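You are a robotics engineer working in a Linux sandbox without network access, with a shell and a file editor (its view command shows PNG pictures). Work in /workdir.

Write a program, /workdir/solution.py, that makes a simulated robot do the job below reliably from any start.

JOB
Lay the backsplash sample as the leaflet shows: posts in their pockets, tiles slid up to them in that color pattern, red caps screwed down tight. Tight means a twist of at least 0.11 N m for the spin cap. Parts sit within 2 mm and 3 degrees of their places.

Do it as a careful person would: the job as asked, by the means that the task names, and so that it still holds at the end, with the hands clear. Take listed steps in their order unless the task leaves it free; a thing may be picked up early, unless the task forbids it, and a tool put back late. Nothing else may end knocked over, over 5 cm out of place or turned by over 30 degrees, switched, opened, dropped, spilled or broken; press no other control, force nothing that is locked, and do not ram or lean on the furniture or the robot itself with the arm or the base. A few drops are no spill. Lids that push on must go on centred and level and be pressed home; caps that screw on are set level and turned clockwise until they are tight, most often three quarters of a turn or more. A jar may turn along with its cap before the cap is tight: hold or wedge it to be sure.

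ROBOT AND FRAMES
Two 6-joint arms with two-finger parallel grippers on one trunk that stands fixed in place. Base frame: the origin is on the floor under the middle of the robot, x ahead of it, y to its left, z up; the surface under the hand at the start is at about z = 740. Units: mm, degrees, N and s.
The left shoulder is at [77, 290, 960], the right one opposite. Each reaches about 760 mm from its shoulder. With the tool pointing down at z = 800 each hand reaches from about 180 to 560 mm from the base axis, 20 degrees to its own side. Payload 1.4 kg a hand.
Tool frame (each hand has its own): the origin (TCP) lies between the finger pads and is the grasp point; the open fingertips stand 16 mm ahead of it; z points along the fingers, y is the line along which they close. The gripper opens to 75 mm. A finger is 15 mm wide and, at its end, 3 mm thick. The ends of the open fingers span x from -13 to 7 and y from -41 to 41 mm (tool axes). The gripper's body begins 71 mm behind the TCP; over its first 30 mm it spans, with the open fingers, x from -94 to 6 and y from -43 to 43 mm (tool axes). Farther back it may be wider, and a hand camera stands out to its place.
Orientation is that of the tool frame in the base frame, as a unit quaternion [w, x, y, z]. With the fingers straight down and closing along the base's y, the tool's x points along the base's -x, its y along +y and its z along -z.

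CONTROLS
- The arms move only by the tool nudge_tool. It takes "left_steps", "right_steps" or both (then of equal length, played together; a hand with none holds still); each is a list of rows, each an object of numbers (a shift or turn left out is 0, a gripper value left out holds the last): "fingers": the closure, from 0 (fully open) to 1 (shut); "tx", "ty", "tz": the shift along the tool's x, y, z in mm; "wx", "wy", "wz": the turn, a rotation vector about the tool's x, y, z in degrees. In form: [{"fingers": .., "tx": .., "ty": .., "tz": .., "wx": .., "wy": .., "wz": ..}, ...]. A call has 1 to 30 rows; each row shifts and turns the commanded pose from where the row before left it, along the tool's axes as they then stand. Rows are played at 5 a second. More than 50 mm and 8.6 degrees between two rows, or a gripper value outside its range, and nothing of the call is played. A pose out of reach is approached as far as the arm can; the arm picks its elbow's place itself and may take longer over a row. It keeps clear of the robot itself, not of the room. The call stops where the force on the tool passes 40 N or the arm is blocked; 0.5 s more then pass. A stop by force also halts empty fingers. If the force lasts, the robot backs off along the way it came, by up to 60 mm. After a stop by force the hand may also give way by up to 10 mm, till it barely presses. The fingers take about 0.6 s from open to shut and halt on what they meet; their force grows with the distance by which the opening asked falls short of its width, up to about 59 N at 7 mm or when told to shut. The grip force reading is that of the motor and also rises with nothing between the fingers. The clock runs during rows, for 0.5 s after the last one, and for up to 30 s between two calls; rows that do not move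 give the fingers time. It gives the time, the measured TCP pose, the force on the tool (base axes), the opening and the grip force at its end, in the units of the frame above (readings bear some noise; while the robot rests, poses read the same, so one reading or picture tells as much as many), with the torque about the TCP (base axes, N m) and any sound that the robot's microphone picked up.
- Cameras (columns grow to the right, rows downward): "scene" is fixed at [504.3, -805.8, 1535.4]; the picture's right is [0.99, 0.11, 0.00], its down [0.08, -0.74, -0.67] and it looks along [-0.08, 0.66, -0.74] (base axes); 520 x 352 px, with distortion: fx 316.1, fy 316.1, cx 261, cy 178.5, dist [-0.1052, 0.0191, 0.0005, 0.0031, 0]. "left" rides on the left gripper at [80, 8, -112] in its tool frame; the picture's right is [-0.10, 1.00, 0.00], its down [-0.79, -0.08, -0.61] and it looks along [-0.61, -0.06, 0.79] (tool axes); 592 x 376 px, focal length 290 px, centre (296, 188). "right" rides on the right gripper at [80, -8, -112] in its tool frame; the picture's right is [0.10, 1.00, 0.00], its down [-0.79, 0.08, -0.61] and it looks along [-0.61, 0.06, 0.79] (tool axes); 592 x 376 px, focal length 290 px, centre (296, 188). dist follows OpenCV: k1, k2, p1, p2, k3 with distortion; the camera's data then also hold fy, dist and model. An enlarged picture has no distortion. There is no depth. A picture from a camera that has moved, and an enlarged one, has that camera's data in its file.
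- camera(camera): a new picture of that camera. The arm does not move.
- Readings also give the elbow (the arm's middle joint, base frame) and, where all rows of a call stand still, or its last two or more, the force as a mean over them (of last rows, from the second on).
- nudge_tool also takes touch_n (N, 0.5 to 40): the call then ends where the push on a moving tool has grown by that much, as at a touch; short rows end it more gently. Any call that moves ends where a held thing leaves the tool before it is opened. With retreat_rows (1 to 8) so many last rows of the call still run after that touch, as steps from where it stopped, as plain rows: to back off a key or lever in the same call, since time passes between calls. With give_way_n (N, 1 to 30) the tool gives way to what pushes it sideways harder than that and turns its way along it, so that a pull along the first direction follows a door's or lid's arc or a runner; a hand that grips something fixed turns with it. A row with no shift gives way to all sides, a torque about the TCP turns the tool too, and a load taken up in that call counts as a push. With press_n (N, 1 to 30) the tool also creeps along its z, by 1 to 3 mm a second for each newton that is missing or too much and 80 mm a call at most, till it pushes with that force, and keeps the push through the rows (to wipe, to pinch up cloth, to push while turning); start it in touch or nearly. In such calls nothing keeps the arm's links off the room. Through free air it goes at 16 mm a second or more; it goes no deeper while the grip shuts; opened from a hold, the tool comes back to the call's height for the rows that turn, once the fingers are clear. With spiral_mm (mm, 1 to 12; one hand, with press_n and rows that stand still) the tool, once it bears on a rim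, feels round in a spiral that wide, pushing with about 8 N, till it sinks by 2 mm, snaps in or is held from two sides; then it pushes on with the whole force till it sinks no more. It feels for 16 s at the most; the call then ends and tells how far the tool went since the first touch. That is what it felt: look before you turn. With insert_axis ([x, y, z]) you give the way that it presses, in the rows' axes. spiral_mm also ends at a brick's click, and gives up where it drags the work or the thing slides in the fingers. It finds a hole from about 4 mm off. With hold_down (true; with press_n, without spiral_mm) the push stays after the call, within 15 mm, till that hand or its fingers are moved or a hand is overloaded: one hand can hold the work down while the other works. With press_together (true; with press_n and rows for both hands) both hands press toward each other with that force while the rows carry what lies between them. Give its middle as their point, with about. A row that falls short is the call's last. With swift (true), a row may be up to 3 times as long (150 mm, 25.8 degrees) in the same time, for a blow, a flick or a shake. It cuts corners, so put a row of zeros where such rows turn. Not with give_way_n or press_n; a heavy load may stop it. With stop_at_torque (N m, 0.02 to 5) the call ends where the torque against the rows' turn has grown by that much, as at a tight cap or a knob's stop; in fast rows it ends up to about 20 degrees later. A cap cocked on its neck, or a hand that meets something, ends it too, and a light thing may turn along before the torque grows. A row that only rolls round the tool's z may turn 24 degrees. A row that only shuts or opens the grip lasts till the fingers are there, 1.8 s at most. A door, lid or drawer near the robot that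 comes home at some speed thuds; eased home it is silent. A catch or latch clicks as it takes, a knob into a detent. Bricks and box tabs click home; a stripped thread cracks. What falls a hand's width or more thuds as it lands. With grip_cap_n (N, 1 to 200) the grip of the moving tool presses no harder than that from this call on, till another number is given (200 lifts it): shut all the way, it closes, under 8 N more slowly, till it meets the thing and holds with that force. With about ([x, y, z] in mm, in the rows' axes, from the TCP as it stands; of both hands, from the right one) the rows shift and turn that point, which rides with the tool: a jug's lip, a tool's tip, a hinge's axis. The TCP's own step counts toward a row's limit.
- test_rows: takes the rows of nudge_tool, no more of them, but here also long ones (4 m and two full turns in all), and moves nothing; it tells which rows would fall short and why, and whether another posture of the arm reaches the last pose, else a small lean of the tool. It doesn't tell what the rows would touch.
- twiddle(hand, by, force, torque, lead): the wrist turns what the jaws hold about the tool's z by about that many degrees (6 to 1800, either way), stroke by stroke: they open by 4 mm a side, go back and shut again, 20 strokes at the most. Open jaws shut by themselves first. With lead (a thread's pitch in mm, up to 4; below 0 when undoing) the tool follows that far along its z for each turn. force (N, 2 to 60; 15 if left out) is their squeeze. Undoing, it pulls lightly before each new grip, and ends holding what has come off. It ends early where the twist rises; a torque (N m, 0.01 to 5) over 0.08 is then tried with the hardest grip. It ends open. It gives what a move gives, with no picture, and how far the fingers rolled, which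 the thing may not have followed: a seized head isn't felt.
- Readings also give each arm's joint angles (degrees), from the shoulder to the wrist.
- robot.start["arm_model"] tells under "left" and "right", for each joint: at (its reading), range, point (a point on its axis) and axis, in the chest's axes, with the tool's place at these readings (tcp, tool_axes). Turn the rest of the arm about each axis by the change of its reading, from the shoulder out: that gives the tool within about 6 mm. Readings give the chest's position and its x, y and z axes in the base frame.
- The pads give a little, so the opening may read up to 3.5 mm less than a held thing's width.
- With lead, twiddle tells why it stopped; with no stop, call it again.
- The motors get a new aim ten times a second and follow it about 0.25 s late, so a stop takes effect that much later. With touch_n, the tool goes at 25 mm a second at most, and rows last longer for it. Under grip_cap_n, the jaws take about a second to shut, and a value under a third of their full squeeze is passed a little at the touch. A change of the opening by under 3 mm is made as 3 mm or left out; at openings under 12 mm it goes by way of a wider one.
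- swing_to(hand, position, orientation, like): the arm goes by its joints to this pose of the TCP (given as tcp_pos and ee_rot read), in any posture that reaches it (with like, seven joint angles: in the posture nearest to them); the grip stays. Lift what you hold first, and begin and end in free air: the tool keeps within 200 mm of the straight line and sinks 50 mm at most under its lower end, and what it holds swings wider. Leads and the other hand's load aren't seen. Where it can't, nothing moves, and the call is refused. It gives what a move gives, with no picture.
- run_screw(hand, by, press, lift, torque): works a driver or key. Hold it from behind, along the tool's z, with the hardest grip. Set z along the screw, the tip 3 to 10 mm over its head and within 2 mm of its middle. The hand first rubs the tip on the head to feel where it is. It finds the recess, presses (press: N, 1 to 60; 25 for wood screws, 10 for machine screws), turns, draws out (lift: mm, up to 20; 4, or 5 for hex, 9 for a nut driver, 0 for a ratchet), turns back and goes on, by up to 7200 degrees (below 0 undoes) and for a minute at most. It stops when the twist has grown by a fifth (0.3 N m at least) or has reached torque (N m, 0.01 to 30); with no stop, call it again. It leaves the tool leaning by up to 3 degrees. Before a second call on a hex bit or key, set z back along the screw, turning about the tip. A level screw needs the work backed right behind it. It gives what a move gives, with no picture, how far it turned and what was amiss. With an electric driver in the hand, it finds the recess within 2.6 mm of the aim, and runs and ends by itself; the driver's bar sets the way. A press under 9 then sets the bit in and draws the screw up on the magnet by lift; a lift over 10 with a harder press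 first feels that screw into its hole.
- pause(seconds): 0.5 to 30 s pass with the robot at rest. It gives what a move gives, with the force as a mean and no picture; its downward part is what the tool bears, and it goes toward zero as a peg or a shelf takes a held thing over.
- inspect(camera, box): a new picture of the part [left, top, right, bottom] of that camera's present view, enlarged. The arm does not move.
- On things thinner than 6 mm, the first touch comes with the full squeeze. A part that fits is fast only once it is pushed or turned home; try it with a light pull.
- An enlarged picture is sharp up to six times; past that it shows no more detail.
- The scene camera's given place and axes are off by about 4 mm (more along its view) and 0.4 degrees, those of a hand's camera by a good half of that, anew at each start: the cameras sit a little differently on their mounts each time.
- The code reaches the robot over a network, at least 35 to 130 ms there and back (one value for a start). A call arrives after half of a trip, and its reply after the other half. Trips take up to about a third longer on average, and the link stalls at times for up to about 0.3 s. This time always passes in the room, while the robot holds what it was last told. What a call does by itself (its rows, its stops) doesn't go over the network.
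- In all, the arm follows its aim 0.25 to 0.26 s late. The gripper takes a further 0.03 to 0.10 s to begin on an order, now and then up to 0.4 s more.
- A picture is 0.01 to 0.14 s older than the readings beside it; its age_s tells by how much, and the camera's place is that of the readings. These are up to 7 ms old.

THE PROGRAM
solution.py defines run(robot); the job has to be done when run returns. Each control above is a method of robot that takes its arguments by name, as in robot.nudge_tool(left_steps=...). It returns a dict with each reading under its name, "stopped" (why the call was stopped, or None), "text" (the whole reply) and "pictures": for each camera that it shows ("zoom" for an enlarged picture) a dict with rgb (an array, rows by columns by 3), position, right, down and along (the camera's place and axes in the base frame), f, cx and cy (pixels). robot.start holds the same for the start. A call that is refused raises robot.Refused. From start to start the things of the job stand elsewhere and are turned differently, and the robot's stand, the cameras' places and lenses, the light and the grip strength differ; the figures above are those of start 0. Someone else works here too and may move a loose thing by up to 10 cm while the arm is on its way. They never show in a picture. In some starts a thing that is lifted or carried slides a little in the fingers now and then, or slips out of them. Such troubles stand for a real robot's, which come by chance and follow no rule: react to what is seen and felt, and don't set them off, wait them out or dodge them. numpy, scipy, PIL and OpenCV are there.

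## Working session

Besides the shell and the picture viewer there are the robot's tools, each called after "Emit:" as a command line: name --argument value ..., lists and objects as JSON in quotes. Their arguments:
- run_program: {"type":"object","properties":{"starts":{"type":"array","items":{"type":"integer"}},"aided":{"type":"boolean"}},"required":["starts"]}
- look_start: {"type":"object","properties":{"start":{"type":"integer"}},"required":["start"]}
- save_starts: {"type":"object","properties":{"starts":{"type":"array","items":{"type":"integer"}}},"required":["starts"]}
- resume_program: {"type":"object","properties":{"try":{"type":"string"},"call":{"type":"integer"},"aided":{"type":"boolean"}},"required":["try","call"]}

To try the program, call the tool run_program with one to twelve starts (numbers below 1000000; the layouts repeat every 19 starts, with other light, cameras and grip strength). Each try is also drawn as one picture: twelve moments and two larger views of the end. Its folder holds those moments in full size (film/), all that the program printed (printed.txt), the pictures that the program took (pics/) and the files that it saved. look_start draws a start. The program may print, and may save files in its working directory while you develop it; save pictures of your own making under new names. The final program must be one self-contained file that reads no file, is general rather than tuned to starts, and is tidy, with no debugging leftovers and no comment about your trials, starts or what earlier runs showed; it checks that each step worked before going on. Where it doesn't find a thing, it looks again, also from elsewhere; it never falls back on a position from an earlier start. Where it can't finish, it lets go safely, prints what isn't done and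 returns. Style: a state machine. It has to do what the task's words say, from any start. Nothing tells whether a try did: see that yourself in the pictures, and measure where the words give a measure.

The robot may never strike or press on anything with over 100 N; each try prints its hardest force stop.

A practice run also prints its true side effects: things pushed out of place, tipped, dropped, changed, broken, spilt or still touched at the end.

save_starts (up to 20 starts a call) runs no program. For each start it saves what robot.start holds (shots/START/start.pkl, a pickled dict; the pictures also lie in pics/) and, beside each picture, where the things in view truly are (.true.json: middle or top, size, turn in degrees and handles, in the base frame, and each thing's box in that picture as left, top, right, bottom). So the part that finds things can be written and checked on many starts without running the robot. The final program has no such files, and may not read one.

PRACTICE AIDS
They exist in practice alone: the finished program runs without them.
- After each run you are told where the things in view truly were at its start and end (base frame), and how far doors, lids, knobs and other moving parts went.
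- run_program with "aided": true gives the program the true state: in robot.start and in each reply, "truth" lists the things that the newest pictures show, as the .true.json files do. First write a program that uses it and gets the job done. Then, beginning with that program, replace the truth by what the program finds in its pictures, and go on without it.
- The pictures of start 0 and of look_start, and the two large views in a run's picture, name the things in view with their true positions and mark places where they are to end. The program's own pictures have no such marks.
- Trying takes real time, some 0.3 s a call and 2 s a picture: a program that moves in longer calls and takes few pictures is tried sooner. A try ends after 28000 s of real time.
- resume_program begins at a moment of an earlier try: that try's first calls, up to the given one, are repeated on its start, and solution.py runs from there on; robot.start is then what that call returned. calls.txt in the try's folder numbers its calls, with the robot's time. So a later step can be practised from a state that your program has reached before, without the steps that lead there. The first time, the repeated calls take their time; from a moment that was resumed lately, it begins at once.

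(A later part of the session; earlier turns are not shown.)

```bash
cd /workdir && cat parts/c_vision.py; sed -n 315,340p parts/f_job.py
```

```text
# ---------------------------------------------------------------- pictures

def before_lens(solid, near=12.):
    """The corners of that part of a convex solid (in the camera's frame) which lies ahead of the lens."""
    ahead, behind = solid[solid[:, 2] > near], solid[solid[:, 2] <= near, None]
    cuts = ahead + (behind - ahead) * (ahead[:, 2:] - near) / (ahead[:, 2:] - behind[..., 2:])
    return np.r_[ahead, cuts.reshape(-1, 3)]


class View:
    """A picture from a hand's camera, with the readings that go with it."""

    def __init__(self, picture, arm):
        self.rgb = np.asarray(picture['rgb'], np.float32)
        self.f, self.centre = picture['f'], np.array([picture['cx'], picture['cy']])
        self.arm, self.q, self.gap = arm, arm.q.copy(), arm.gap

    @property
    def tool(self):
        return self.arm.true_pose(self.q)

    @property
    def camera(self):
        return self.tool @ self.arm.mount

    def project(self, points):
        """Pixels for points in the camera's frame."""
        return self.centre + self.f * points[..., :2] / np.maximum(points[..., 2:], 5.)

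    def sample(self, image, pixels, outside=0):
        x, y = np.float32(pixels[..., 0] - 0.5), np.float32(pixels[..., 1] - 0.5)
        return cv2.remap(image, x, y, cv2.INTER_LINEAR, borderMode=cv2.BORDER_CONSTANT, borderValue=outside)

    def colours(self, pixels, blur=0.):
        """The colours at these pixels, freed of the camera's colour cast."""
        return self.sample(cv2.GaussianBlur(self.rgb, (0, 0), blur) if blur else self.rgb, pixels) / self.arm.cast

    def shade(self, solids, margin):
        """A mask of the pixels that these solids (in the camera's frame) hide, grown by a margin in mm."""
        mask = np.zeros(self.rgb.shape[:2], np.uint8)
        for solid in map(before_lens, solids):
            if len(solid):
                hull = cv2.convexHull(np.int32(self.project(solid)))
                cv2.fillConvexPoly(mask, hull, 255)
                cv2.polylines(mask, [hull], True, 255, int(np.clip(2 * margin * self.f / solid[:, 2].max(), 1, 80)))
        return mask

    def hidden(self, solids=(), margin=1.5):
        """A mask of what the gripper, the robot's stand and these solids (in the base frame) hide."""
        from_tool, from_base = inv(self.arm.mount), inv(self.camera)
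        return self.shade([apply(from_tool, s) for s in gripper_solids(self.gap)]
                          + [apply(from_base, s) for s in (*solids, *STAND_SOLIDS)], margin)


def trace(contour, T, view, spacing):
    """Points along a contour, as seen with the thing at T in the camera's frame, and their outward normals."""
    ring = contour.vertices
    if contour.form == 'solid':
        ring = ring[cv2.convexHull(np.float32(view.project(apply(T, ring))), clockwise=True, returnPoints=False).ravel()]
    if contour.form in ('solid', 'face'):
        ring = np.r_[ring, ring[:1]]
    sides = np.diff(ring, axis=0)
    lengths = norm(sides)
    ends = np.cumsum(lengths)
    along = np.arange(spacing / 2, ends[-1], spacing * (2 if ends[-1] > 600 else 1))
    index = np.searchsorted(ends, along)
    left = ends[index] - along
    keep = (lengths[index] < 10) | (np.minimum(left, lengths[index] - left) > 1.5)
    index, left = index[keep], left[keep]
    tangents = sides[index] / lengths[index, None]
    points = ring[index + 1] - tangents * left[:, None]
    step = view.project(apply(T, points + 0.1 * tangents)) - view.project(apply(T, points))
    return points, np.c_[-step[:, 1], step[:, 0]] / (norm(step)[:, None] + 1e-9)


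def in_view(face):
    """Whether a face, given in the camera's frame, is turned toward the camera."""
    normal, middle = np.cross(face[1] - face[0], face[2] - face[1]), face.mean(0)
    return normal @ middle < -0.12 * norm(normal) * norm(middle)


def match(shape, T, view, mask, reach):
    """Searches across each contour, within reach (mm). Gives points, normals, found pixels and strengths."""
    rows = []
    for contour in shape.contours:
        if contour.form == 'face' and not in_view(apply(T, contour.vertices)):
            continue
        points, normals = trace(contour, T, view, shape.spacing)
        seen = apply(T, points)
        pixels = view.project(seen)
        covers = [c.vertices for c in shape.contours if c.form == 'solid' and c is not contour]
        covers = covers if contour.form == 'solid' else shape.solids[1:] if contour.wall else []
        blind = mask | view.shade([apply(T, c) for c in covers], 1.) if covers else mask
        free = (view.sample(blind, pixels[None], 255)[0] == 0) & (seen[:, 2] > 30) if len(points) else []
        if not np.any(free):
            continue
        points, normals, seen, pixels = points[free], normals[free], seen[free], pixels[free]
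        scale = view.f / np.median(seen[:, 2])
        blur = max(0.7, 0.3 * scale)
        pad = 3 * blur + scale * (4 if contour.form == 'ridge' else contour.wall)
        offsets = np.arange(-np.ceil(reach * scale + pad), np.ceil(reach * scale + pad) + 0.1, 0.5)
        rays = pixels[:, None] + offsets[:, None] * normals[:, None]
        rgb = view.colours(rays)
        tone = contour.tone(rgb)
        blocked = view.sample(blind, rays, 255) > 0
        if contour.form == 'ridge':
            width = max(1.6 * scale, 1.)
            score = 2.5 * (gaussian_filter1d(tone, 1.5 * width, axis=1) - gaussian_filter1d(tone, 4 * width, axis=1))
        else:
            score = -5 * blur * gaussian_filter1d(tone, 2 * blur, axis=1, order=1)
        if contour.tone is pale:  # In the shade, a white thing can be darker than what lies behind it.
            step = gaussian_filter1d(rgb / (rgb.mean((1, 2), keepdims=True) + 25), 2 * blur, axis=1, order=1)
            score = np.maximum(score, 1.2 * blur * norm(step))
        score[cv2.dilate(np.uint8(blocked), np.ones((1, 2 * int(2 * blur) + 1))) > 0] = 0
        if contour.wall:
            drop = ((view.project(apply(T, points - contour.wall * UP)) - pixels) * normals).sum(1)
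            lower = np.minimum(np.arange(len(offsets)) + np.int32(2 * np.maximum(drop, 0))[:, None], len(offsets) - 1)
            score = np.sqrt(np.maximum(score, 0) + 0.003)
            score = (0.6 * score + 0.4 * np.take_along_axis(score, lower, 1)) ** 2
        near = np.exp(-0.5 * (offsets / (reach * scale)) ** 2) * (abs(offsets) <= 1.2 * reach * scale + 1)
        peak = np.pad((score[:, 1:-1] >= score[:, :-2]) & (score[:, 1:-1] > score[:, 2:]), ((0, 0), (1, 1)))
        best = np.clip((score * near * peak).argmax(1), 1, len(offsets) - 2)
        a, b, c = (score[np.arange(len(best)), best + k] for k in (-1, 0, 1))
        found = offsets[best] + 0.25 * np.clip((a - c) / np.minimum(a - 2 * b + c, -1e-9), -1, 1)
        strength = np.clip(b / 0.12, 0, 1) * (b > 0.04) * (near[best] > 0)
        rows.append(np.c_[points, normals, pixels + found[:, None] * normals, strength])
    return np.concatenate(rows) if rows else np.zeros((0, 8))


@dataclass
class Fit:
    """A measured pose. Support is the share of the contour in sight that agrees with it, length that part in mm."""
    pose: np.ndarray
    support: float
    length: float
    information: np.ndarray
    surprise: float = 0.

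    def good(self, support=0.6, length=40.):
        return self.support >= support and self.length >= length

    @property
    def merit(self):
        return self.length * (self.support - 0.012 * self.surprise ** 2)


def is_hollow(view, T):
    """Whether the foot of a post at T (in the camera's frame) is darker than what lies round it, like a pocket."""
    ring = circle(1., 0., 24)
    ring /= abs(ring).max(1, keepdims=True)
    rings = np.array([ring * (FOOT[0] / 2 + d, FOOT[1] / 2 + d, 0) + FOOT_HEIGHT * UP for d in (-4, 7)])
    inside, outside = view.colours(view.project(apply(T, rings)))[..., 2] + 10
    return np.median(inside / outside) < 0.8


def fit(shape, view, guess, spread, reaches, mask):
    """Moves a shape from the guess, which is good to this spread in its own axes, onto its edges in a picture."""
    from_base, prior = inv(view.camera), np.diag(1 / np.square(np.asarray(spread, float)))
    pose = guess
    for reach in reaches:
        points, normals, pixels, strength = np.hsplit(match(shape, from_base @ pose, view, mask, reach), (3, 5, 7))
        if len(points) < 6:
            return Fit(guess, 0., 0., prior)
        for slack in (0.5, 0.3, 0.2, 0.15):
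            T = from_base @ pose
            seen = apply(T, points)
            depth = seen[:, 2]
            miss = ((view.project(seen) - pixels) * normals).sum(1) * depth / view.f
            pull = np.c_[normals, -(normals * seen[:, :2]).sum(1) / depth] @ T[:3, :3]
            J = np.c_[pull, np.radians(np.cross(points, pull))]
            noise = np.hypot(0.25, 0.6 * depth / view.f)
            weight = strength[:, 0] / noise ** 2 / 2 / (1 + (miss / np.maximum(slack * reach, 0.7 * noise)) ** 2)
            information = prior + J.T @ (J * weight[:, None])
            gradient = prior @ twist(inv(guess) @ pose) + J.T @ (miss * weight)
            pose = pose @ untwist(-np.linalg.solve(information, gradient))
    if shape is SHAPES['post'] and is_hollow(view, from_base @ pose):
        return Fit(guess, 0., 0., prior)
    agree, off = (strength[:, 0] > 0) & (abs(miss) < 1.5 * noise), twist(inv(guess) @ pose)
    return Fit(pose, agree.mean(), agree.sum() * shape.spacing, information, np.sqrt(off @ prior @ off))


# ---------------------------------------------------------------- finding things

WORK_AREA = ((130., 760.), (-790., 560.))


class Plan:
    """A picture laid out flat at a height, as seen from above: rows run along y, columns along x."""

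    def __init__(self, view, z, step=1., radius=430.):
        self.step, self.z, self.eye = step, z, view.camera[:3, 3]
        axes = [np.arange(max(low, c - radius), max(min(high, c + radius), low + 9), step)
                for (low, high), c in zip(WORK_AREA, self.eye)]
        self.origin = np.array([axes[0][0], axes[1][0]])
        x, y = np.meshgrid(*axes)
        seen = apply(inv(view.camera), np.dstack([x, y, np.full(x.shape, z)]))
        pixels = view.project(seen)
        self.rgb = view.colours(pixels, 0.6)
        self.valid = (view.sample(view.hidden(), pixels, 255) == 0) & (seen[..., 2] > 30)
        self.valid[[0, -1]] = self.valid[:, [0, -1]] = False
        self.rim = cv2.dilate(np.uint8(~self.valid), np.ones((5, 5))) > 0

    def blobs(self, mask, opening):
        """Rectangles round the patches of a mask: pose, length, width, fill, and the share of outline cut off."""
        kernel = cv2.getStructuringElement(cv2.MORPH_ELLIPSE, (opening, opening))
        mask = cv2.morphologyEx(np.uint8(mask & self.valid), cv2.MORPH_OPEN, kernel)
        for outline in cv2.findContours(mask, cv2.RETR_EXTERNAL, cv2.CHAIN_APPROX_NONE)[0]:
            if 60 < len(outline) < 600:
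                centre, (a, b), angle = cv2.minAreaRect(outline)
                pose = flat(*(self.origin + self.step * np.array(centre)), self.z, angle + 90 * (b > a))
                cut = self.rim[outline[:, 0, 1], outline[:, 0, 0]].mean()
                yield pose, max(a, b) * self.step, min(a, b) * self.step, cv2.contourArea(outline) / (a * b + 1), cut

    def masks(self, kind):
        rgb = self.rgb
        if kind == 'cap':
            return [(share(rgb, (1, -2, 1)) > level) & (rgb[..., 0] > 1.6 * rgb[..., 2]) for level in (0.19, 0.25)]
        if 'green' in kind:
            tint = np.minimum(share(rgb, (-1, 1, 0)), share(rgb, (0, 1, -1)) + 0.01)
            return [tint > level for level in (0.012, 0.03, 0.06)]
        if 'blue' in kind:
            tint = np.minimum(share(rgb, (-0.5, 0, 0.5)), share(rgb, (0, -1, 1)))
            return [tint > level for level in (0.02, 0.05, 0.09)]
        warmth = share(rgb, (1, 0, -1))
        plain = (share(rgb, (-1, 1, 0)) < 0.035) & (warmth > -0.08)
        return [plain & (warmth < limit) & (rgb[..., 2] > level)
                for limit, levels in ((0.1, (45, 70, 95, 120, 145, 165, 185, 200, 215)), (0.06, (45, 95)), (0.03, (45, 95)))
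                for level in levels]

    def guesses(self, kind):
        """Rough poses of the patches that have a thing's colour and size."""
        length, width = sorted(SHAPES[kind].size, reverse=True)
        found = []
        for mask in self.masks(kind):
            for pose, a, b, fill, cut in self.blobs(mask, 13 if kind == 'post' else 7):
                if kind == 'cap':
                    fits = 27 < b < 52 and a < 85 and fill > 0.6
                elif kind == 'post':
                    fits = 22 < b < 48 and 30 < a < 62 and fill > 0.7
                else:
                    fits = 0.85 < a / length < 1.2 and 0.8 < b / width < 1.3 and fill > 0.62
                if fits and cut < 0.3:
                    found.append((cut - fill + abs(a / length - 1) + abs(b / width - 1), pose))
        kept = []
        for _, pose in sorted(found, key=lambda f: f[0]):
            if all(apart(pose, other) > 15 for other in kept):
                kept.append(pose)
        return kept


def board_guesses(view):
    """Rough poses of the board, from the pattern of its yellow ribs on grey."""
    plan = Plan(view, BOARD_TOP + 2, 1.5)
    tone = np.float32(yellow(plan.rgb))
    around = cv2.morphologyEx(tone, cv2.MORPH_OPEN, np.ones((7, 7)))
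    ribs = np.float32((tone - around > 0.15) & (cv2.dilate(around, np.ones((7, 7))) < 0.25) & ~plan.rim)
    if ribs.sum() < 60:
        return []
    grey = np.float32(((abs(around) < 0.25) - 1.) * plan.valid)
    small = [cv2.resize(image, None, fx=1 / 3, fy=1 / 3, interpolation=cv2.INTER_AREA) for image in (ribs, grey)]
    step, half = 4.5, 48
    near = cv2.GaussianBlur(small[0], (0, 0), 1.)
    best = []
    for yaw in range(0, 360, 4):
        lines, area = np.zeros((2, 2 * half + 1, 2 * half + 1), np.float32)
        spot = lambda points: np.int32(np.round(apply(turn(z=yaw), points)[:, :2] / step + half))
        cv2.polylines(lines, [spot(c.vertices) for c in SHAPES['board'].contours if c.form == 'ridge'], False, 1)
        cv2.fillConvexPoly(area, spot(rectangle(350, 180, 0)), 1)
        score = (cv2.filter2D(near, -1, lines, borderType=cv2.BORDER_CONSTANT)
                 + 0.015 * cv2.filter2D(small[1], -1, area, borderType=cv2.BORDER_CONSTANT))
        _, top, _, place = cv2.minMaxLoc(score)
        best.append((top, flat(*(plan.origin + step * np.array(place) + 1.5), BOARD_TOP, yaw)))
    top, pose = max(best, key=lambda b: b[0])
    return [pose, pose @ turn(z=180)] if top > 3 else []


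def find_board(view, laid, before):
    """The board in one picture, or None. Once things are laid on it, it is taken to face the way it did before."""
    guesses = [guess for guess in board_guesses(view) if not laid or abs(wrap(yaw_of(guess) - yaw_of(before))) < 90]
    fits = [fit(SHAPES['board'], view, guess, (15, 15, 12, 4, 4, 4), (14, 10, 6, 3, 2),
                view.hidden([apply(guess, solid) for solid in laid])) for guess in guesses]
    fits.sort(key=lambda f: -f.support)
    if fits and (fits[0].good(0.9, 340) if laid else fits[0].good(0.7, 450) and fits[0].support > fits[1].support + 0.04):
        return fits[0]
    return None


def refine(kind, view, rough, height):
    """Fits a loose thing near a rough pose, on a ground of about this height.

    A tile may lean on an edge, and a cap may lie on its side or stand on its head.
    """
    shape, pose, mask = SHAPES[kind], levelled(rough, height), view.hidden()
    if kind.endswith('tile'):
        level, leaning = (fit(shape, view, pose, (10, 10, 6, tilt, tilt, 8), (8, 4, 2, 1.5), mask) for tilt in (2.25, 8))
        return leaning if leaning.support > max(level.support + 0.06, 0.93) else level

    def best(starts, weight):
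        fits = [fit(shape, view, start, spread, (8, 6, 4, 2.5, 1.5, 1), mask) for start, spread in starts]
        return max(fits, key=lambda f: f.support - weight * f.surprise ** 2)

    yaws = (90, 0) if kind == 'post' else (0,)
    upright = best([(pose @ turn(z=yaw), (10, 10, 6, 10, 10, 20)) for yaw in yaws], 0.04)
    if kind == 'cap' and upright.support < 0.9:
        stances = [(yaw, ON_SIDE, (8, 10, 10, 20, 12, 5)) for yaw in range(0, 360, 40)] + [(0, 180, (10, 10, 8, 8, 8, 5))]
        toppled = best([(pose @ about(CAP_HEIGHT / 2 * UP, turn(z=yaw) @ turn(y=tilt)), spread)
                        for yaw, tilt, spread in stances], 0.015)
        if toppled.support > upright.support + 0.1:
            return toppled
    return upright


def find_parts(view, kinds, board):
    """The loose things of these kinds that a picture shows, as pairs of kind and fit."""
    found, plans, eye = [], {}, view.camera[:3, 3]
    for kind in kinds:
        ground, level = {'post': (744., 747.), 'cap': (744., 757.)}.get(kind, (BOARD_TOP, BOARD_TOP + 7))
        if level not in plans:
            plans[level] = Plan(view, level)
        for rough in plans[level].guesses(kind):
            higher = along_sight(eye, rough[:3, 3], BOARD_TOP + 4 + level - ground)
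            if kind == 'cap' and np.all(abs(apply(inv(board), higher)[:2]) < np.array(BOARD_SIZE) / 2):
                result = refine(kind, view, frame(p=higher), BOARD_TOP + 4)
            else:
                result = refine(kind, view, rough, ground)
            if result.good(0.6, 0.9 * sum(SHAPES[kind].size)) and result.surprise < 4:
                found.append((kind, result))
    return found
                    self.note(views.pop())
                if self.doubts < DOUBTFUL and not self.missing(clearly=True):
                    break
        self.doubts = 0
        if self.calibration.knows_board and not self.missing():
            return State.PLAN
        print('Not found:', ', '.join(self.missing()) if self.calibration.knows_board else 'the board')
        return State.FINISH

    def plan(self):
        """Chooses the next slot in the leaflet's order, the thing for it, and the way there."""
        slots = self.open_slots()
        self.tries += 1
        if not slots or self.tries > PATIENCE:
            return State.FINISH
        if self.missing() or self.doubts >= DOUBTFUL:
            return State.SURVEY
        for slot in slots:
            if slot in self.placed:
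                self.route = Route(0., None, slot)
                return State.CHECK
        turn_of = lambda thing: (apart(thing.pose, self.board) > 220, thing.pose[0, 3])
        things = sorted(self.loose(), key=turn_of)
        for thing in things:
            if thing.toppled and thing.kind == slots[0].kind:
                self.route = Route(0., thing, slots[0])
```

```bash
cd /workdir && cat parts/d_robot.py; cat exp/topple.py; ls exp
```

```text
# ---------------------------------------------------------------- the robot

FULL_GAP = 75.
ROW_SHIFT, ROW_TURN, MAX_ROWS = 48., 8.3, 30
FRICTION = np.array([0.2, 0.85, 0.45, 0.25, 0.33, 0.28])
MID_POSTURE = np.array([0., 35., 90., 50., 0., 0.])


class Setback(Exception):
    """A step did not go as planned."""


def read_pose(reply, hand):
    w, x, y, z = reply[hand + '_ee_rot']
    return frame(Rotation.from_quat([x, y, z, w]).as_matrix(), reply[hand + '_tcp_pos'])


def camera_pose(picture):
    U, _, V = np.linalg.svd(np.array([picture['right'], picture['down'], picture['along']]).T)
    return frame(U @ V, picture['position'])


def joint_error(q, terms):
    """How far the joints truly stand from their readings: an offset and a slope for each, and the wrist's sag."""
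    error = terms[:6] + terms[6:12] * np.radians(q - MID_POSTURE)
    error[3] += terms[12] * np.radians(q[1] + q[2] + q[3] - 180)
    return error


class Calibration:
    """A Kalman filter over both arms' joint errors and the board's place, fed with pictures of the board."""
    TERMS = {'left': slice(0, 13), 'right': slice(13, 26)}
    VIEW_NOISE = np.diag([0.8, 0.8, 0.8, 0.25, 0.25, 0.2]) ** 2

    def __init__(self):
        mean = np.r_[np.zeros(6), -0.5, -0.5, -0.5, 0., -2., 0., -1.5]
        spread = np.r_[1., 1.5, 1.5, 2., 2., 2.5, np.full(7, 0.8)]
        self.state = np.r_[mean, mean, np.zeros(3)]
        self.covariance = np.diag(np.r_[spread, spread, np.zeros(3)] ** 2)
        self.knows_board = False

    @property
    def board(self):
        return flat(*self.state[26:28], BOARD_TOP, self.state[28])

    def update(self, view, result):
        """Takes in a picture of the whole board, and takes the board's place from it alone if it has moved."""
        moved = apart(result.pose, self.board) > 40 or abs(wrap(yaw_of(result.pose) - self.state[28])) > 12
        if not self.knows_board or moved or not self.correct(view, result, 60):
            self.state[26:] = *result.pose[:2, 3], yaw_of(result.pose)
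            self.covariance[26:] = self.covariance[:, 26:] = 0
            self.covariance[26:, 26:] = np.diag([50., 50., 10.]) ** 2
            self.knows_board = self.correct(view, result, np.inf)

    def correct(self, view, result, gate):
        """Takes in a picture of some of the board, unless it is too far from what is known. Tells whether it did."""
        seen = inv(view.tool) @ result.pose

        def miss(x):
            tool = forward(view.arm.hand, view.q + joint_error(view.q, x[self.TERMS[view.arm.hand]]))
            return twist(inv(flat(*x[26:28], BOARD_TOP, x[28])) @ tool @ seen)

        P = self.covariance + np.diag(np.r_[np.zeros(26), 0.3, 0.3, 0.1] ** 2)
        x = self.state
        for _ in range(3):
            r = miss(x)
            H = np.array([(miss(x + 0.01 * e) - r) / 0.01 for e in np.eye(len(x))]).T
            S = H @ P @ H.T + np.linalg.inv(result.information) + self.VIEW_NOISE
            innovation = -r - H @ (self.state - x)
            gain = P @ H.T @ np.linalg.inv(S)
            x = self.state + gain @ innovation
        if innovation @ np.linalg.solve(S, innovation) > gate:
            return False
        self.state, self.covariance = x, P - gain @ S @ gain.T
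        return True


def rows_between(A, B):
    """The rows of nudge_tool that lead straight from one commanded pose to another."""
    way, spin = B[:3, 3] - A[:3, 3], rotvec(A[:3, :3].T @ B[:3, :3])
    count = int(max(1, np.ceil(norm(way) / ROW_SHIFT), np.ceil(norm(spin) / ROW_TURN)))
    poses = [frame(A[:3, :3] @ rot(*spin * s), A[:3, 3] + way * s) for s in np.linspace(0, 1, count + 1)]
    return [dict(zip(('tx', 'ty', 'tz', 'wx', 'wy', 'wz'), map(float, twist(inv(P) @ Q))))
            for P, Q in zip(poses, poses[1:])]


class Arm:
    """One arm. Poses given to it and taken from it are true ones, as far as the calibration knows."""

    def __init__(self, robot, hand, calibration):
        self.robot, self.hand, self.calibration = robot, hand, calibration
        self.read(robot.start)
        self.aim, self.bias = read_pose(robot.start, hand), np.zeros(6)
        self.mount = inv(self.aim) @ camera_pose(robot.start['pictures'][hand])
        self.first_view = View(robot.start['pictures'][hand], self)
        self.mount_known, self.blind, self.caution = False, {}, 0.
        self.cast, self.greys = np.ones(3, np.float32), []

    def read(self, reply):
        self.reply = reply
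        q = inverse(self.hand, read_pose(reply, self.hand))
        if q is None:
            j, s = reply[self.hand + '_joint angles'], SIDE[self.hand]
            q = np.array([-s * j[0], j[1], j[3], j[4], s * (j[5] - 90), s * j[6]])
        self.q, self.gap = q, reply[self.hand + '_finger_gap']

    def error(self, q):
        return joint_error(q, self.calibration.state[Calibration.TERMS[self.hand]])

    def true_pose(self, q):
        return forward(self.hand, q + self.error(q))

    @property
    def pose(self):
        return self.true_pose(self.q)

    def joints_for(self, T, margin=0.):
        """The joint readings at which the tool is truly at T, or None where they pass the joints' ranges."""
        q = inverse(self.hand, T)
        if q is None:
            return None
        q = q - self.error(q - self.error(q))
        return q if np.all(q > JOINT_LOW + margin) and np.all(q < JOINT_HIGH - margin) else None

    def needed(self, T):
        """The joint readings for T or, just beyond the reach, for T leaning a little toward the shoulder."""
        axis = np.cross(UP, arm_root(self.hand) - T[:3, 3])
        for lean in np.arange(0, 4.1, 0.5):
            q = self.joints_for(about(T[:3, 3], turn(*lean * axis / norm(axis))) @ T)
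            if q is not None:
                return q
        raise Setback(f'a pose is out of the {self.hand} arm\'s reach')

    def raised(self, T, z):
        """T brought up to this height, and drawn toward the shoulder if the reach asks for it."""
        inward = arm_root(self.hand) - T[:3, 3]
        inward[2] = 0
        for pull in range(0, 120, 4):
            higher = shift(*(UP * max(z - T[2, 3], 0) + inward * pull / norm(inward))) @ T
            if self.joints_for(higher) is not None:
                return higher
        raise Setback(f'the {self.hand} arm finds no way up')

    # -- moving

    def play(self, path, gap=None, wait=0, rest=1, **options):
        """Commands these joint angles in turn, with the fingers at this gap and rows of standstill before and after."""
        rows = [{'tx': 0.}] * wait
        for q in path:
            goal = forward(self.hand, q)
            rows += rows_between(self.aim, goal)
            self.aim = goal
        rows += [{'tx': 0.}] * rest
        if gap is not None:
            rows[0] = dict(rows[0], fingers=float(np.clip(1 - gap / FULL_GAP, 0, 1)))
        for first in range(0, len(rows), MAX_ROWS):
            self.read(self.robot.nudge_tool(**{self.hand + '_steps': rows[first:first + MAX_ROWS]}, **options))
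            here = read_pose(self.reply, self.hand)
            if self.reply['stopped']:
                self.aim = here
                raise Setback(f'the {self.hand} arm was stopped: {self.reply["stopped"]}')
            if 'out of reach' in self.reply['text'] and norm(here[:3, 3] - self.aim[:3, 3]) > 15:
                self.aim, self.caution = here, self.caution + 5
                raise Setback(f'the {self.hand} arm fell short of its way')

    def settle(self):
        """Gives the present aim as an absolute command, since the sum of many small steps drifts."""
        x, y, z, w = Rotation.from_matrix(self.aim[:3, :3]).as_quat().tolist()
        try:
            self.read(self.robot.swing_to(hand=self.hand, position=self.aim[:3, 3].tolist(), orientation=[w, x, y, z],
                                          like=list(self.reply[self.hand + '_joint angles'])))
        except self.robot.Refused:
            return
        self.bias = np.zeros(6)

    def lead(self, way):
        """How far ahead the command has to lie for the joints to go this way against their friction."""
        return self.bias + FRICTION * np.sign(way) * (abs(way) > np.array([0.04, 0.04, 0.04, 0.1, 0.1, 0.1]))

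    def glide(self, poses, step=15., gap=None):
        """Goes through these poses on straight lines, so many mm a row."""
        path, here, q = [], self.pose, self.q
        for goal in poses:
            change = twist(inv(here) @ goal)
            count = int(max(1, np.ceil(norm(change[:3]) / step), np.ceil(norm(change[3:]) / min(step / 3, 7.6))))
            for s in np.arange(1, count + 1) / count:
                before, q = q, self.needed(here @ untwist(s * change))
                path.append(q + self.lead(q - before))
            here = goal
        self.play(path, gap)

    def miss(self, T, point=(0., 0., 10.)):
        """How far the fingertips are from where T puts them, and the turn that is left, in base axes."""
        here = self.pose
        return np.r_[apply(T, point) - apply(here, point), rotvec(T[:3, :3] @ here[:3, :3].T)]

    def reach(self, T, tolerance=1., step=15.):
        """Goes to T. While the tool stays off it, the command leans further and the tolerance widens."""
        for allowed in tolerance + 0.5 * np.arange(6):
            self.glide([T], step)
            miss = self.miss(T)
            if norm(miss[:3]) < allowed and norm(miss[3:]) < 0.6 * allowed:
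                return
            self.bias = self.bias + 0.3 * min(1, 4 / norm(miss)) * (self.needed(T) - self.q)
        if norm(miss[:3]) > tolerance + 5:
            raise Setback(f'the {self.hand} hand stays {norm(miss[:3]):.0f} mm from its aim')

    def travel(self, T, height, gap=None):
        """Goes up to this height, across by the joints, and down to T. A gap is given only with empty fingers."""
        self.bias = np.zeros(6)
        ends = [self.needed(self.raised(pose, height)) for pose in (self.pose, T)]
        way = twist(inv(self.true_pose(ends[0])) @ self.true_pose(ends[1]))
        rows = max(norm(way[:3]) / 40, abs(ends[1] - ends[0]).max() / 7)
        count = int(np.ceil(rows)) + 1
        ease = lambda s: s - 0.5 * np.sin(2 * np.pi * s) / (2 * np.pi) * min(1, 4 / count)
        poses = [self.raised(self.true_pose(ends[0] + ease(k / count) * (ends[1] - ends[0])), height)
                 for k in range(count + 1)]
        path, q = [], self.q
        up, down = poses[0][2, 3] - self.pose[2, 3], poses[-1][2, 3] - T[2, 3]
        rise = [self.raised(self.pose, z) for z in np.arange(self.pose[2, 3] + 15, poses[0][2, 3], 25)]
        sink = [self.raised(T, z) for z in np.arange(T[2, 3], poses[-1][2, 3] - 1, 25)[::-1]]
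        for pose in rise + poses[:1] * int(up > 1) + poses + sink + [T] * int(down <= 1):
            before, q = q, self.needed(pose)
            path.append(q + self.lead(q - before))
        self.play(path, gap, **({} if gap is None else {'grip_cap_n': 200.}))
        self.settle()

    def rise(self, z, gap=None):
        """Goes straight up to this height."""
        here = self.pose
        if z > here[2, 3] + 1:
            self.glide([self.raised(here, level) for level in np.linspace(here[2, 3], z, 4)[1:]], 15, gap)

    def grip(self, force, toward=None):
        """Shuts the fingers. With a pose given, the hand bears toward it as soon as they hold."""
        goals = [] if toward is None else [self.needed(toward)]
        self.play([q + self.lead(q - self.q) for q in goals], 0., wait=1, rest=4, grip_cap_n=float(force))

    def release(self, gap):
        """Takes the push off what the fingers hold, and opens them."""
        self.play([self.q])
        self.play([], gap, rest=2)

    # -- seeing

    def look(self):
        return View(self.robot.camera(camera=self.hand)['pictures'][self.hand], self)

    def zoom(self, points, margin=5.):
        """An enlarged picture that holds these points."""
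        size = np.array(self.first_view.rgb.shape[1::-1], float)
        seen = apply(inv(self.pose @ self.mount), points)
        pixels = np.clip(self.first_view.project(seen), 0, size)
        extent = np.ptp(pixels, axis=0) + 2 * margin * self.first_view.f / max(seen[:, 2].mean(), 30)
        half = size / 2 * np.clip((extent / size).max(), 0.18, 0.95)
        middle = np.clip((pixels.min(0) + pixels.max(0)) / 2, half, size - half)
        box = [int(round(v)) for v in (*(middle - half), *(middle + half))]
        return View(self.robot.inspect(camera=self.hand, box=box)['pictures']['zoom'], self)

    def in_sight(self, T, gap, points):
        """Which of these points the camera would see with the tool at T."""
        view = self.first_view
        if gap not in self.blind:
            self.blind[gap] = view.shade([apply(inv(self.mount), solid) for solid in gripper_solids(gap)], 3.)
        return view.sample(self.blind[gap], view.project(apply(inv(T @ self.mount), points))[None], 255)[0] == 0

    def find_cast(self, view, board, solids):
        """Learns the camera's colour cast from what a picture shows of the board's grey face, round these solids."""
        face = np.array([(x, y, 0.) for x in range(-160, 161, 10) for y in range(-70, 81, 10)])
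        pixels = view.project(apply(inv(view.camera) @ board, face))[None]
        greys = view.sample(view.rgb, pixels)[view.sample(view.hidden(solids, 8.), pixels, 255) == 0] + 1
        self.greys += list(greys / greys[:, 1:2])
        if len(self.greys) > 60:
            self.cast = np.float32(np.clip(np.median(self.greys, axis=0) / BOARD_GREY, 0.8, 1.25))

    def find_mount(self, view):
        """Finds how the camera sits on the hand, from the outline of the open fingers."""
        result = fit(finger_shape(view.gap), view, view.tool, (2.5, 2.5, 2.5, 0.25, 0.25, 0.25), (7, 4, 2, 1),
                     view.shade([], 0.))
        if result.good(0.75, 150):
            self.mount, self.mount_known = inv(result.pose) @ view.camera, True


# experiment: only the caps, dropped on purpose over and over
RNG = np.random.default_rng(); ARMED = []; ROUNDS = 4; COUNT = Counter()
del STAGES[:3]
def cap_truth(robot):
    return [(t['centre'], t.get('tilt')) for t in robot.camera(camera='scene').get('truth', []) if t['name'] == 'spin cap']
_put = Job.put
def _dput(self):
    if self.fumbles: return _put(self)
    if COUNT['drops'] >= ROUNDS:
        self.put_back(); return State.FINISH
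    COUNT['drops'] += 1; ARMED.append(1); self.tries = 0
    arm = self.arm; T = arm.pose
    goal = shift(*(0.6 * (self.board[:3, 3] - T[:3, 3]) * (1, 1, 0))) @ T
    try: arm.needed(arm.raised(goal, CRUISE))
    except Setback: goal = shift(z=1) @ T
    arm.travel(arm.raised(goal, CRUISE), CRUISE)
Job.put = _dput
_play = Arm.play
def _dplay(self, path, gap=None, wait=0, rest=1, **options):
    if not ARMED: return _play(self, path, gap, wait, rest, **options)
    ARMED.pop(); rows = []
    for q in path:
        goal = forward(self.hand, q); rows += rows_between(self.aim, goal); self.aim = goal
    k = min(int(RNG.integers(4, max(5, min(len(rows) - 2, 27)))), len(rows) - 1)
    rows = rows[:k + 2]; rows[k] = dict(rows[k], fingers=float(np.clip(1 - (self.gap + 14) / FULL_GAP, 0, 1)))
    self.read(self.robot.nudge_tool(**{self.hand + '_steps': rows})); self.aim = read_pose(self.reply, self.hand)
    self.robot.pause(seconds=2)
    print('DROP', np.int32(self.pose[:3, 3]), cap_truth(self.robot))
    raise Setback('dropped on purpose')
Arm.play = _dplay
_pr2 = print
def print(*a):
    if any(w in str(a[0]) for w in ('on purpose', 'left the hand', 'Not done')): say('>>', *a)
    else: _pr2(*a)
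_fsw = find_swing
def find_swing(arms, cap, *a):
    r = _fsw(arms, cap, *a); print('swing', r[0].hand, 'cap', np.int32(cap.pose[:3, 3]), 'tilt %.0f' % tilt_of(cap.pose), 'leans %.0f %.0f' % (180 - tilt_of(r[1]), 180 - tilt_of(r[2]))); return r
wrapm('stand_up', lambda j, r: print('STOOD', cap_truth(j.robot)))
def report(truth): pass
body.py
drop.py
fine.py
fine2.py
hold.py
topple.py
```

```bash
cd /workdir && cat parts/a_geom.py parts/b_shapes.py parts/z_dev.py
```

```text
"""Lays the backsplash sample: posts into their pockets, tiles slid up to them, caps screwed down.

Units are mm, degrees, N and s. A pose is a 4 x 4 matrix; unless said otherwise it is in the base frame.
"""
import itertools
from collections import Counter
from dataclasses import dataclass, field
from enum import Enum, auto
from functools import lru_cache

import cv2
import numpy as np
from scipy.ndimage import gaussian_filter1d
from scipy.spatial import ConvexHull
from scipy.spatial.transform import Rotation

# ---------------------------------------------------------------- geometry

UP = np.array([0., 0., 1.])
DOWN = np.diag([-1., 1., -1.])


def rot(x=0., y=0., z=0.):
    """The matrix of a rotation vector."""
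    return cv2.Rodrigues(np.radians([float(x), float(y), float(z)]))[0]


def rotvec(R):
    return Rotation.from_matrix(R).as_rotvec(degrees=True)


def frame(R=None, p=(0., 0., 0.)):
    T = np.eye(4)
    if R is not None:
        T[:3, :3] = R
    T[:3, 3] = p
    return T


def shift(x=0., y=0., z=0.):
    return frame(p=(x, y, z))


def turn(x=0., y=0., z=0.):
    return frame(rot(x, y, z))


def flat(x, y, z, yaw):
    """The pose of a thing that lies level."""
    return frame(rot(z=yaw), (x, y, z))


def about(point, T):
    """The turn T, made about this point."""
    return shift(*point) @ T @ shift(*-np.asarray(point, float))


def inv(T):
    return frame(T[:3, :3].T, -T[:3, :3].T @ T[:3, 3])


def apply(T, points):
    return np.asarray(points, float) @ T[:3, :3].T + T[:3, 3]


def twist(T):
    """A pose as its shift and rotation vector."""
    return np.r_[T[:3, 3], rotvec(T[:3, :3])]


def untwist(x):
    return frame(rot(*x[3:]), x[:3])


def yaw_of(T):
    return np.degrees(np.arctan2(T[1, 0] - T[0, 1], T[0, 0] + T[1, 1]))


def tilt_of(T):
    return np.degrees(np.arccos(np.clip(T[2, 2], -1, 1)))


def levelled(T, z):
    return flat(T[0, 3], T[1, 3], z, yaw_of(T))


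def wrap(angle, period=360.):
    return (angle + period / 2) % period - period / 2


def norm(v):
    return np.linalg.norm(v, axis=-1)


def apart(A, B):
    """The distance between two poses as seen from above."""
    return norm(A[:2, 3] - B[:2, 3])


def along_sight(eye, point, z):
    """The point at this height which lies on the line from an eye through a point."""
    return eye + (point - eye) * (z - eye[2]) / (point[2] - eye[2])


def rectangle(length, width, z, x=0., y=0.):
    return np.array([[x + i * length / 2, y + j * width / 2, z] for i, j in ((-1, -1), (1, -1), (1, 1), (-1, 1))])


def circle(radius, z, count=32):
    a = np.arange(count) * 2 * np.pi / count
    return np.c_[radius * np.cos(a), radius * np.sin(a), np.full(count, float(z))]


def block(length, width, low, high):
    return np.r_[rectangle(length, width, low), rectangle(length, width, high)]


def drum(radius, low, high):
    return np.r_[circle(radius, low), circle(radius, high)]


# ---------------------------------------------------------------- kinematics

SIDE = {'left': 1, 'right': -1}
UPPER_ARM, FOREARM, WRIST_DROP, HAND = 264., (245., 0., 60.), 74., (44., 0., 166.3)
JOINT_LOW = np.array([-148., -88., 24., -88., -88., -118.])
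JOINT_HIGH = np.array([148., 118., 175., 88., 88., 118.])
STAND_EDGE = (145., 0., 853.)
GRIPPER_BALLS = np.array([(x, side * y, z, radius) for side in (-1, 1) for x, y, z, radius in
                          ((-83, 53, -64, 29), (-20, 26, -56, 57), (-4, 27, -8, 39), (82, 0, -129, 34))], float)


def arm_root(hand):
    return np.array([60., 300. * SIDE[hand], 960.])


def forward(hand, q):
    R = rot(z=q[0])
    p = arm_root(hand) + R @ (20., 0., 0.)
    R = R @ rot(y=q[1])
    p = p + R @ (0., 0., UPPER_ARM)
    R = R @ rot(y=q[2] - 90)
    p = p + R @ FOREARM
    R = R @ rot(y=q[3] - 90)
    p = p + R @ (0., 0., -WRIST_DROP)
    R = R @ rot(x=q[4]) @ rot(z=q[5]) @ DOWN
    return frame(R, p + R @ HAND)


def inverse(hand, T):
    """The joint angles for a pose of the tool, or None where it is out of reach."""
    wrist = T[:3, 3] - T[:3, :3] @ HAND - arm_root(hand)
    swing = np.degrees(np.arctan2(wrist[1], wrist[0]))
    back = rot(z=-swing)
    M = back @ T[:3, :3] @ DOWN
    pitch, side, roll = np.degrees([np.arctan2(M[0, 2], M[2, 2]), np.arcsin(np.clip(-M[1, 2], -1, 1)),
                                    np.arctan2(M[1, 0], M[1, 1])])
    x, _, z = back @ wrist + rot(y=pitch) @ (0., 0., WRIST_DROP) - (20., 0., 0.)
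    forearm = np.hypot(FOREARM[0], FOREARM[2])
    cosine = (x * x + z * z - UPPER_ARM ** 2 - forearm ** 2) / (2 * UPPER_ARM * forearm)
    if abs(cosine) > 1:
        return None
    bend = np.arccos(cosine)
    lift = np.degrees(np.arctan2(x, z) - np.arctan2(forearm * np.sin(bend), UPPER_ARM + forearm * np.cos(bend)))
    elbow = np.degrees(bend + np.arctan2(FOREARM[2], FOREARM[0]))
    return np.array([swing, lift, elbow, pitch + 180 - lift - elbow, side, roll])


def room_from_stand(T):
    """How far the gripper at T is from the zone that the robot keeps free round its own stand."""
    x, _, z = np.maximum(apply(T, GRIPPER_BALLS[:, :3]) - STAND_EDGE, 0).T
    return (np.hypot(x, z) - GRIPPER_BALLS[:, 3]).min()


def tool_pose(p, yaw=0., pitch=0., side=0.):
    """Fingers down at p; a pitch below 0 points them away from the camera's side."""
    return frame(rot(z=yaw) @ DOWN @ rot(y=pitch) @ rot(x=side), p)


# ---------------------------------------------------------------- what the things look like

TABLE, BOARD_TOP = 740., 754.
BOARD_SIZE, BOARD_GREY = (370., 200.), (1.01, 1., 0.96)
PITCH = 76.4
TILE_WIDTH, TILE_HEIGHT, GLAZE = 50., 8., 1.2
POCKET, POCKET_DEPTH = (35.4, 45.4), 3.5
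FOOT, FOOT_HEIGHT, STEM_RADIUS, POST_HEIGHT = (34., 44.), 3., 4.5, 35.5
FLANGE_RADIUS, KNOB_RADIUS, BORE_RADIUS, CAP_HEIGHT = 19., 12.6, 5., 29.
ON_SIDE = 104.
STAND_FRONT, STAND_TOP = 163., 855.
STAND_SOLIDS = [block(100, 30, STAND_TOP - 5, STAND_TOP) + (STAND_FRONT - 50, y, 0) for y in range(-420, 421, 30)]


def share(rgb, weights):
    return rgb @ np.float32(weights) / (rgb.sum(-1) + 24)


def red(rgb):
    return 2.5 * np.clip(share(rgb, (1, -2, 1)), 0.05, 0.33)


def tint(rgb, weights):
    """A colour's strength against the mean brightness of its row of pixels, so that a dark gap counts for little."""
    strength = rgb @ np.float32(weights) / (rgb.sum(-1).mean(-1, keepdims=True) + 24)
    return np.maximum(strength, 0.65 * strength)


def green(rgb):
    return tint(rgb, (-5, 5, 0))


def blue(rgb):
    return tint(rgb, (-2, 0, 2))


def yellow(rgb):
    return 3 * np.minimum(share(rgb, (1, 0, -1)), share(rgb, (0, 1.25, -1.25)))


def pale(rgb):
    return rgb[..., 2] / (rgb[..., 2].mean(-1, keepdims=True) + 25)


def dark(rgb):
    return -np.log(rgb.mean(-1) + 25)


def hollow(rgb):
    return -np.log(rgb[..., 0] + 25)


@dataclass
class Contour:
    """A line to look for: the tone is higher inside a face or a solid, left of an edge, or along a ridge."""
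    form: str
    vertices: np.ndarray
    tone: object
    wall: float = 0.


@dataclass
class Shape:
    """A thing's contours and convex solids, in a frame on the middle of its underside (the board's: its top)."""
    contours: list
    solids: list
    spacing: float
    size: tuple


def tile_shape(length, tone):
    """The glaze reaches a little down the sides, where only a coloured one stands out from the shade."""
    glaze = block(length - 0.5, TILE_WIDTH - 0.5, TILE_HEIGHT - (0.4 if tone is pale else GLAZE), TILE_HEIGHT - 0.3)
    return Shape([Contour('solid', glaze, tone)], [block(length, TILE_WIDTH, 0, TILE_HEIGHT)], 3., (length, TILE_WIDTH))


def rib(a, b):
    return Contour('ridge', np.array([[*a, 2.], [*b, 2.]]), yellow)


def board_shape():
    contours = [rib((-54, 0), (54, 0)), rib((0, 5), (0, 60)), Contour('face', rectangle(*BOARD_SIZE, 0), pale)]
    for s in (-1, 1):
        contours += [rib((s * 2 * PITCH, -60), (s * 2 * PITCH, -5)), rib((s * 2 * PITCH, 5), (s * 2 * PITCH, 60)),
                     rib((s * PITCH, -28), (s * PITCH, -60)), rib((s * 99, 0), (s * 147, 0)),
                     Contour('face', rectangle(*POCKET, 0, x=s * PITCH), dark)]
    return Shape(contours, [], 4., BOARD_SIZE)


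SHAPES = {
    'board': board_shape(),
    'post': Shape([Contour('face', rectangle(FOOT[0] - 0.4, FOOT[1] - 0.4, FOOT_HEIGHT), pale, wall=FOOT_HEIGHT)],
                  [block(*FOOT, 0, FOOT_HEIGHT), drum(STEM_RADIUS + 0.5, FOOT_HEIGHT, POST_HEIGHT)], 1.5, FOOT),
    'cap': Shape([Contour('solid', np.r_[drum(FLANGE_RADIUS, 0, 2.5), circle(KNOB_RADIUS + 1.7, 9.5)], red),
                  Contour('solid', np.r_[circle(KNOB_RADIUS + 1.6, 6), circle(KNOB_RADIUS + 1, CAP_HEIGHT - 2),
                                         circle(KNOB_RADIUS, CAP_HEIGHT)], red),
                  Contour('face', circle(BORE_RADIUS, CAP_HEIGHT), hollow),
                  Contour('face', circle(BORE_RADIUS - 0.8, 0)[::-1], hollow)],
                 [drum(FLANGE_RADIUS, 0, 3), drum(KNOB_RADIUS, 3, CAP_HEIGHT)], 1.5, (38., 38.)),
    'green long tile': tile_shape(150., green),
    'white long tile': tile_shape(150., pale),
    'white half tile': tile_shape(74., pale),
    'blue half tile': tile_shape(74., blue),
}


def finger_shape(gap):
    """The outline of the two fingers as the hand's camera sees it, in the tool frame."""
    line = np.array([(4.06, 26.2, -50), (4.84, 8.63, -10.6), (5.86, 2.36, 16), (4.91, 0, 16), (-6.74, 0, 14.3),
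                     (-20.75, 0, -6), (-38.84, 0, -35)]) + (0, gap / 2, 0)
    return Shape([Contour('edge', line, dark), Contour('edge', line[::-1] * (1, -1, 1), dark)], [], 1., (0., 0.))


def gripper_solids(gap):
    """Convex pieces, in the tool frame, that together cover the gripper."""
    tip = [(6, 0, 16.2), (6, 2.5, 16.2), (-7, 0, 14.5), (-7, 3, 14.5)]
    knee = [(5, 0, -10.6), (5, 8.7, -10.6), (-24, 0, -10.6), (-24, 5, -10.6)]
    root = [(5, 0, -69), (4.2, 26.5, -50), (4.2, 26.5, -69), (-50, 0, -42), (-50, 10, -50), (-60, 0, -69), (-60, 20, -69)]
    fingers = [(np.array(piece) + (0, gap / 2, 0)) * (1, s, 1) for s in (-1, 1) for piece in (tip + knee, knee + root)]
    return fingers + [block(100, 92, -100, -65) + (-44, 0, 0)]



# ---- development harness
import pickle, os, sys, time, traceback, copy
np.set_printoptions(precision=1, suppress=True, linewidth=200)
LOGF = []
class Spy:
    def __init__(s, robot):
        s.robot = robot; s.start = robot.start; s.Refused = robot.Refused; s.log = []; s.t = robot.start.get('t', 0); s.n = 0
    def __getattr__(s, name):
        if name.startswith('__'): raise AttributeError(name)
        def f(**k):
            s.n += 1
            r = getattr(s.robot, name)(**k); s.t = r.get('t', s.t)
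            s.log.append(dict(n=s.n, name=name, args=k, r={a: b for a, b in r.items() if a != 'pictures'}))
            extra = {a: b for a, b in r.items() if not a.startswith(('left', 'right', 'chest')) and a not in ('t', 'text', 'pictures', 'truth', 'stopped')}
            extra = {a: b for a, b in extra.items() if name == 'nudge_tool' or name == 'swing_to'}
            extra.update({a: b for a, b in r.items() if 'out of reach' in a})
            if extra or r.get('stopped'): say('!!', name, extra, r.get('stopped'))
            return r
        return f
    def __reduce__(s): return (get_spy, ())
def get_spy(): return SPY
FITS = []
_fit = fit
def fit(shape, v, guess, spread, reaches, mask):
    r = _fit(shape, v, guess, spread, reaches, mask)
    kind = [k for k, s in SHAPES.items() if s is shape]
    FITS.append(dict(kind=kind[0] if kind else None, guess=guess, spread=spread, reaches=reaches, res=r.__dict__,
                     views=[dict(n=v.n, hand=v.arm.hand, q=v.q, gap=v.gap, tool=v.tool, mount=v.arm.mount.copy(), f=v.f)]))
    return r
_view_init = View.__init__
def _vi(self, picture, arm):
    _view_init(self, picture, arm); self.n = SPY.n
    cv2.imwrite('v%03d.png' % self.n if self.n else 'v000%s.png' % arm.hand, np.asarray(picture['rgb'])[:, :, ::-1])
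    VIEWS[self.n] = dict(f=self.f, centre=self.centre, hand=arm.hand, q=self.q, gap=self.gap, tool=self.tool, mount=arm.mount.copy())
View.__init__ = _vi
VIEWS = {}; MOVES = []; SNAPS = {}
_glide = Arm.glide
def _gl(self, poses, *a, **k):
    q0 = self.q; _glide(self, poses, *a, **k)
    MOVES.append(dict(n=SPY.n, hand=self.hand, q0=q0, q=self.q, goal=self.joints_for(poses[-1]), cmd=inverse(self.hand, self.aim), miss=self.miss(poses[-1]), learn=True, bias=self.bias.copy()))
Arm.glide = _gl
def say(*a): LOGF.append(' '.join(['[%d %.0fs]' % (SPY.n, SPY.t)] + ['%.2f' % x if isinstance(x, float) else str(x) for x in a]))
_print = print
def print(*a):
    say('>>', *a)
    if 'is in place' not in str(a[0]): _print('[%d]' % SPY.n, *a)
def lastfit(): r = FITS[-1]['res']; return 's%.2f l%.0f' % (r['support'], r['length'])
def wrapm(name, after=None, before=None):
    old = getattr(Job, name)
    def f(self, *a, **k):
        if before: before(self, *a)
        r = old(self, *a, **k)
        if after: after(self, r, *a)
        return r
    setattr(Job, name, f)
def dumps(job):
    def enc(o):
        if isinstance(o, Arm): return ('Arm', o.hand)
        if isinstance(o, (Thing, Route, Slot)): return (type(o).__name__, id(o), {k: enc(v) for k, v in o.__dict__.items()})
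        if isinstance(o, (list, set)): return (type(o).__name__, [enc(x) for x in o])
        if isinstance(o, Counter): return ('Counter', [(enc(k), v) for k, v in o.items()])
        if isinstance(o, dict): return ('dict', [(enc(k), enc(v)) for k, v in o.items()])
        return ('raw', copy.deepcopy(o))
    return dict(job={k: enc(v) for k, v in job.__dict__.items() if k not in ('robot', 'calibration', 'arms', 'survey')}, cal=copy.deepcopy(job.calibration.__dict__),
                arms=[copy.deepcopy({k: v for k, v in a.__dict__.items() if k not in ('robot', 'calibration', 'first_view', 'blind')}) for a in job.arms],
                pic=[(a.first_view.f, a.first_view.centre) for a in job.arms])
def loads(S, robot):
    job = Job.__new__(Job); job.robot = robot; job.calibration = Calibration(); job.calibration.__dict__.update(S['cal']); job.arms = []; seen = {}
    for d, (f, c) in zip(S['arms'], S['pic']):
        a = Arm.__new__(Arm); a.__dict__.update(d); a.robot, a.calibration, a.blind = robot, job.calibration, {}
        a.first_view = View(dict(rgb=np.zeros((376, 592, 3), np.uint8), f=f, cx=c[0], cy=c[1]), a); job.arms.append(a)
    def dec(e):
        if e[0] == 'Arm': return [a for a in job.arms if a.hand == e[1]][0]
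        if e[0] in ('Thing', 'Route', 'Slot'):
            if e[1] not in seen: seen[e[1]] = globals()[e[0]](**{k: dec(v) for k, v in e[2].items()})
            return seen[e[1]]
        if e[0] in ('list', 'set'): return {'list': list, 'set': set}[e[0]](dec(x) for x in e[1])
        if e[0] == 'Counter': return Counter({dec(k): v for k, v in e[1]})
        if e[0] == 'dict': return {dec(k): dec(v) for k, v in e[1]}
        return e[1]
    job.__dict__.update({k: dec(v) for k, v in S['job'].items()})
    return job
for st in State:
    def bef(self, st=st):
        SNAPS.setdefault(SPY.n, (st.name, dumps(self)))
        if st is not State.PLAN: say(st.name, self.arm.hand)
    wrapm(st.name.lower(), before=bef)
def descr(job, r):
    ro = job.route
    if r is State.APPROACH:
        g = ro.grip
        say('route', ro.slot, 'from', ro.thing.pose[:3, 3], 'cost', float(ro.cost), 'draw %d' % ro.draw if ro.arm is None else '%s grip %s pitch %.0f %s' % (ro.arm.hand, g[:3, 3], np.degrees(np.arcsin(g[2, 0])), 'ASIDE' * ro.aside))
wrapm('plan', descr)
wrapm('survey', lambda j, r: say('board', j.board[:2, 3], yaw_of(j.board), [(t.kind[:7], *np.int32(t.pose[:3, 3]).tolist(), int(t.credit)) for t in j.loose()], 'rest', [(t.kind[:7], *np.int32(t.pose[:2, 3]).tolist(), int(t.credit)) for t in j.sightings if t not in j.loose()]))
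wrapm('track', lambda j, r, t, *a: say(' track', t.kind[:7], None if r is None else twist(inv(t.pose) @ r), *['s%.2f l%.0f' % (f['res']['support'], f['res']['length']) for f in FITS[-12:] if f['views'][0]['n'] == SPY.n]))
wrapm('locate_board', lambda j, r, *a: say(' board', twist(inv(j.board) @ r), lastfit()))
wrapm('measure', lambda j, r, slot, *e: say(' MEASURE', slot, None if r is None else twist(inv(slot.home) @ r)))
wrapm('standoff', lambda j, r, slot: (say(' STANDOFF', slot, float(r)), OFFS.append('%.1f' % r)))
OFFS = []
if os.path.exists('/workdir/tmp/force_mend'):
    _so = Job.standoff
    def _forced(self, slot):
        r = _so(self, slot)
        return max(r, 1.3) if not self.mends[slot] and slot.x > 0 else r
    Job.standoff = _forced
_fs = find_shove
def find_shove(*a):
    r = _fs(*a); say(' shove', r[0].hand, r[1], 'tilt', 180 - tilt_of(r[2])); return r
_fk = find_strokes
def find_strokes(*a):
    r = _fk(*a); say(' strokes', r[0].hand, 'tilt', 180 - tilt_of(r[1]), r[2], r[3]); return r
def dump():
    pickle.dump(dict(log=SPY.log, fits=FITS, views=VIEWS, moves=MOVES), open('log.pkl', 'wb')); pickle.dump(SNAPS, open('snaps.pkl', 'wb'))
    open('log.txt', 'w').write('\n'.join(LOGF) + '\n')
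def report(truth):
    b = [t for t in truth if 'backer' in t['name']][0]; B = flat(*b['centre'][:2], BOARD_TOP, b['yaw']); out = []
    for t in truth:
        k = {'leveling post': 'post', 'spin cap': 'cap'}.get(t['name'], t['name'])
        if k not in SHAPES: continue
        p = apply(inv(B), t['centre']); s = min((s for s in SLOTS if s.kind == k), key=lambda s: norm(s.home[:2, 3] - p[:2]))
        out.append('%s %.1f %.1f z%.1f %s' % (str(s)[:14], *(p[:2] - s.home[:2, 3]), p[2], '' if k == 'cap' else 'y%.1f' % wrap(t['yaw'] - b['yaw'], 180)))
    say('TRUTH', '; '.join(out)); _print('; '.join(out)); _print('standoffs', *OFFS)
def run(robot):
    global SPY
    SPY = Spy(robot)
    try:
        if robot.start.get('t', 0) > 0.5:
            name, n = open('/workdir/tmp/resume.txt').read().split(); SPY.n = int(n)
            st, S = pickle.load(open(f'/workdir/runs/{name}/snaps.pkl', 'rb'))[int(n)]
            job = loads(S, SPY); first = [getattr(job, st.lower())]; survey = job.survey
            job.survey = lambda: (first.pop() if first else survey)()
            if st == 'SURVEY': job.survey = survey
            job.run()
        else: Job(SPY).run()
        if 'truth' in robot.start: report(SPY.camera(camera='scene')['truth'])
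    except Exception: say(traceback.format_exc()); traceback.print_exc(file=sys.stdout)
    finally: dump()
```

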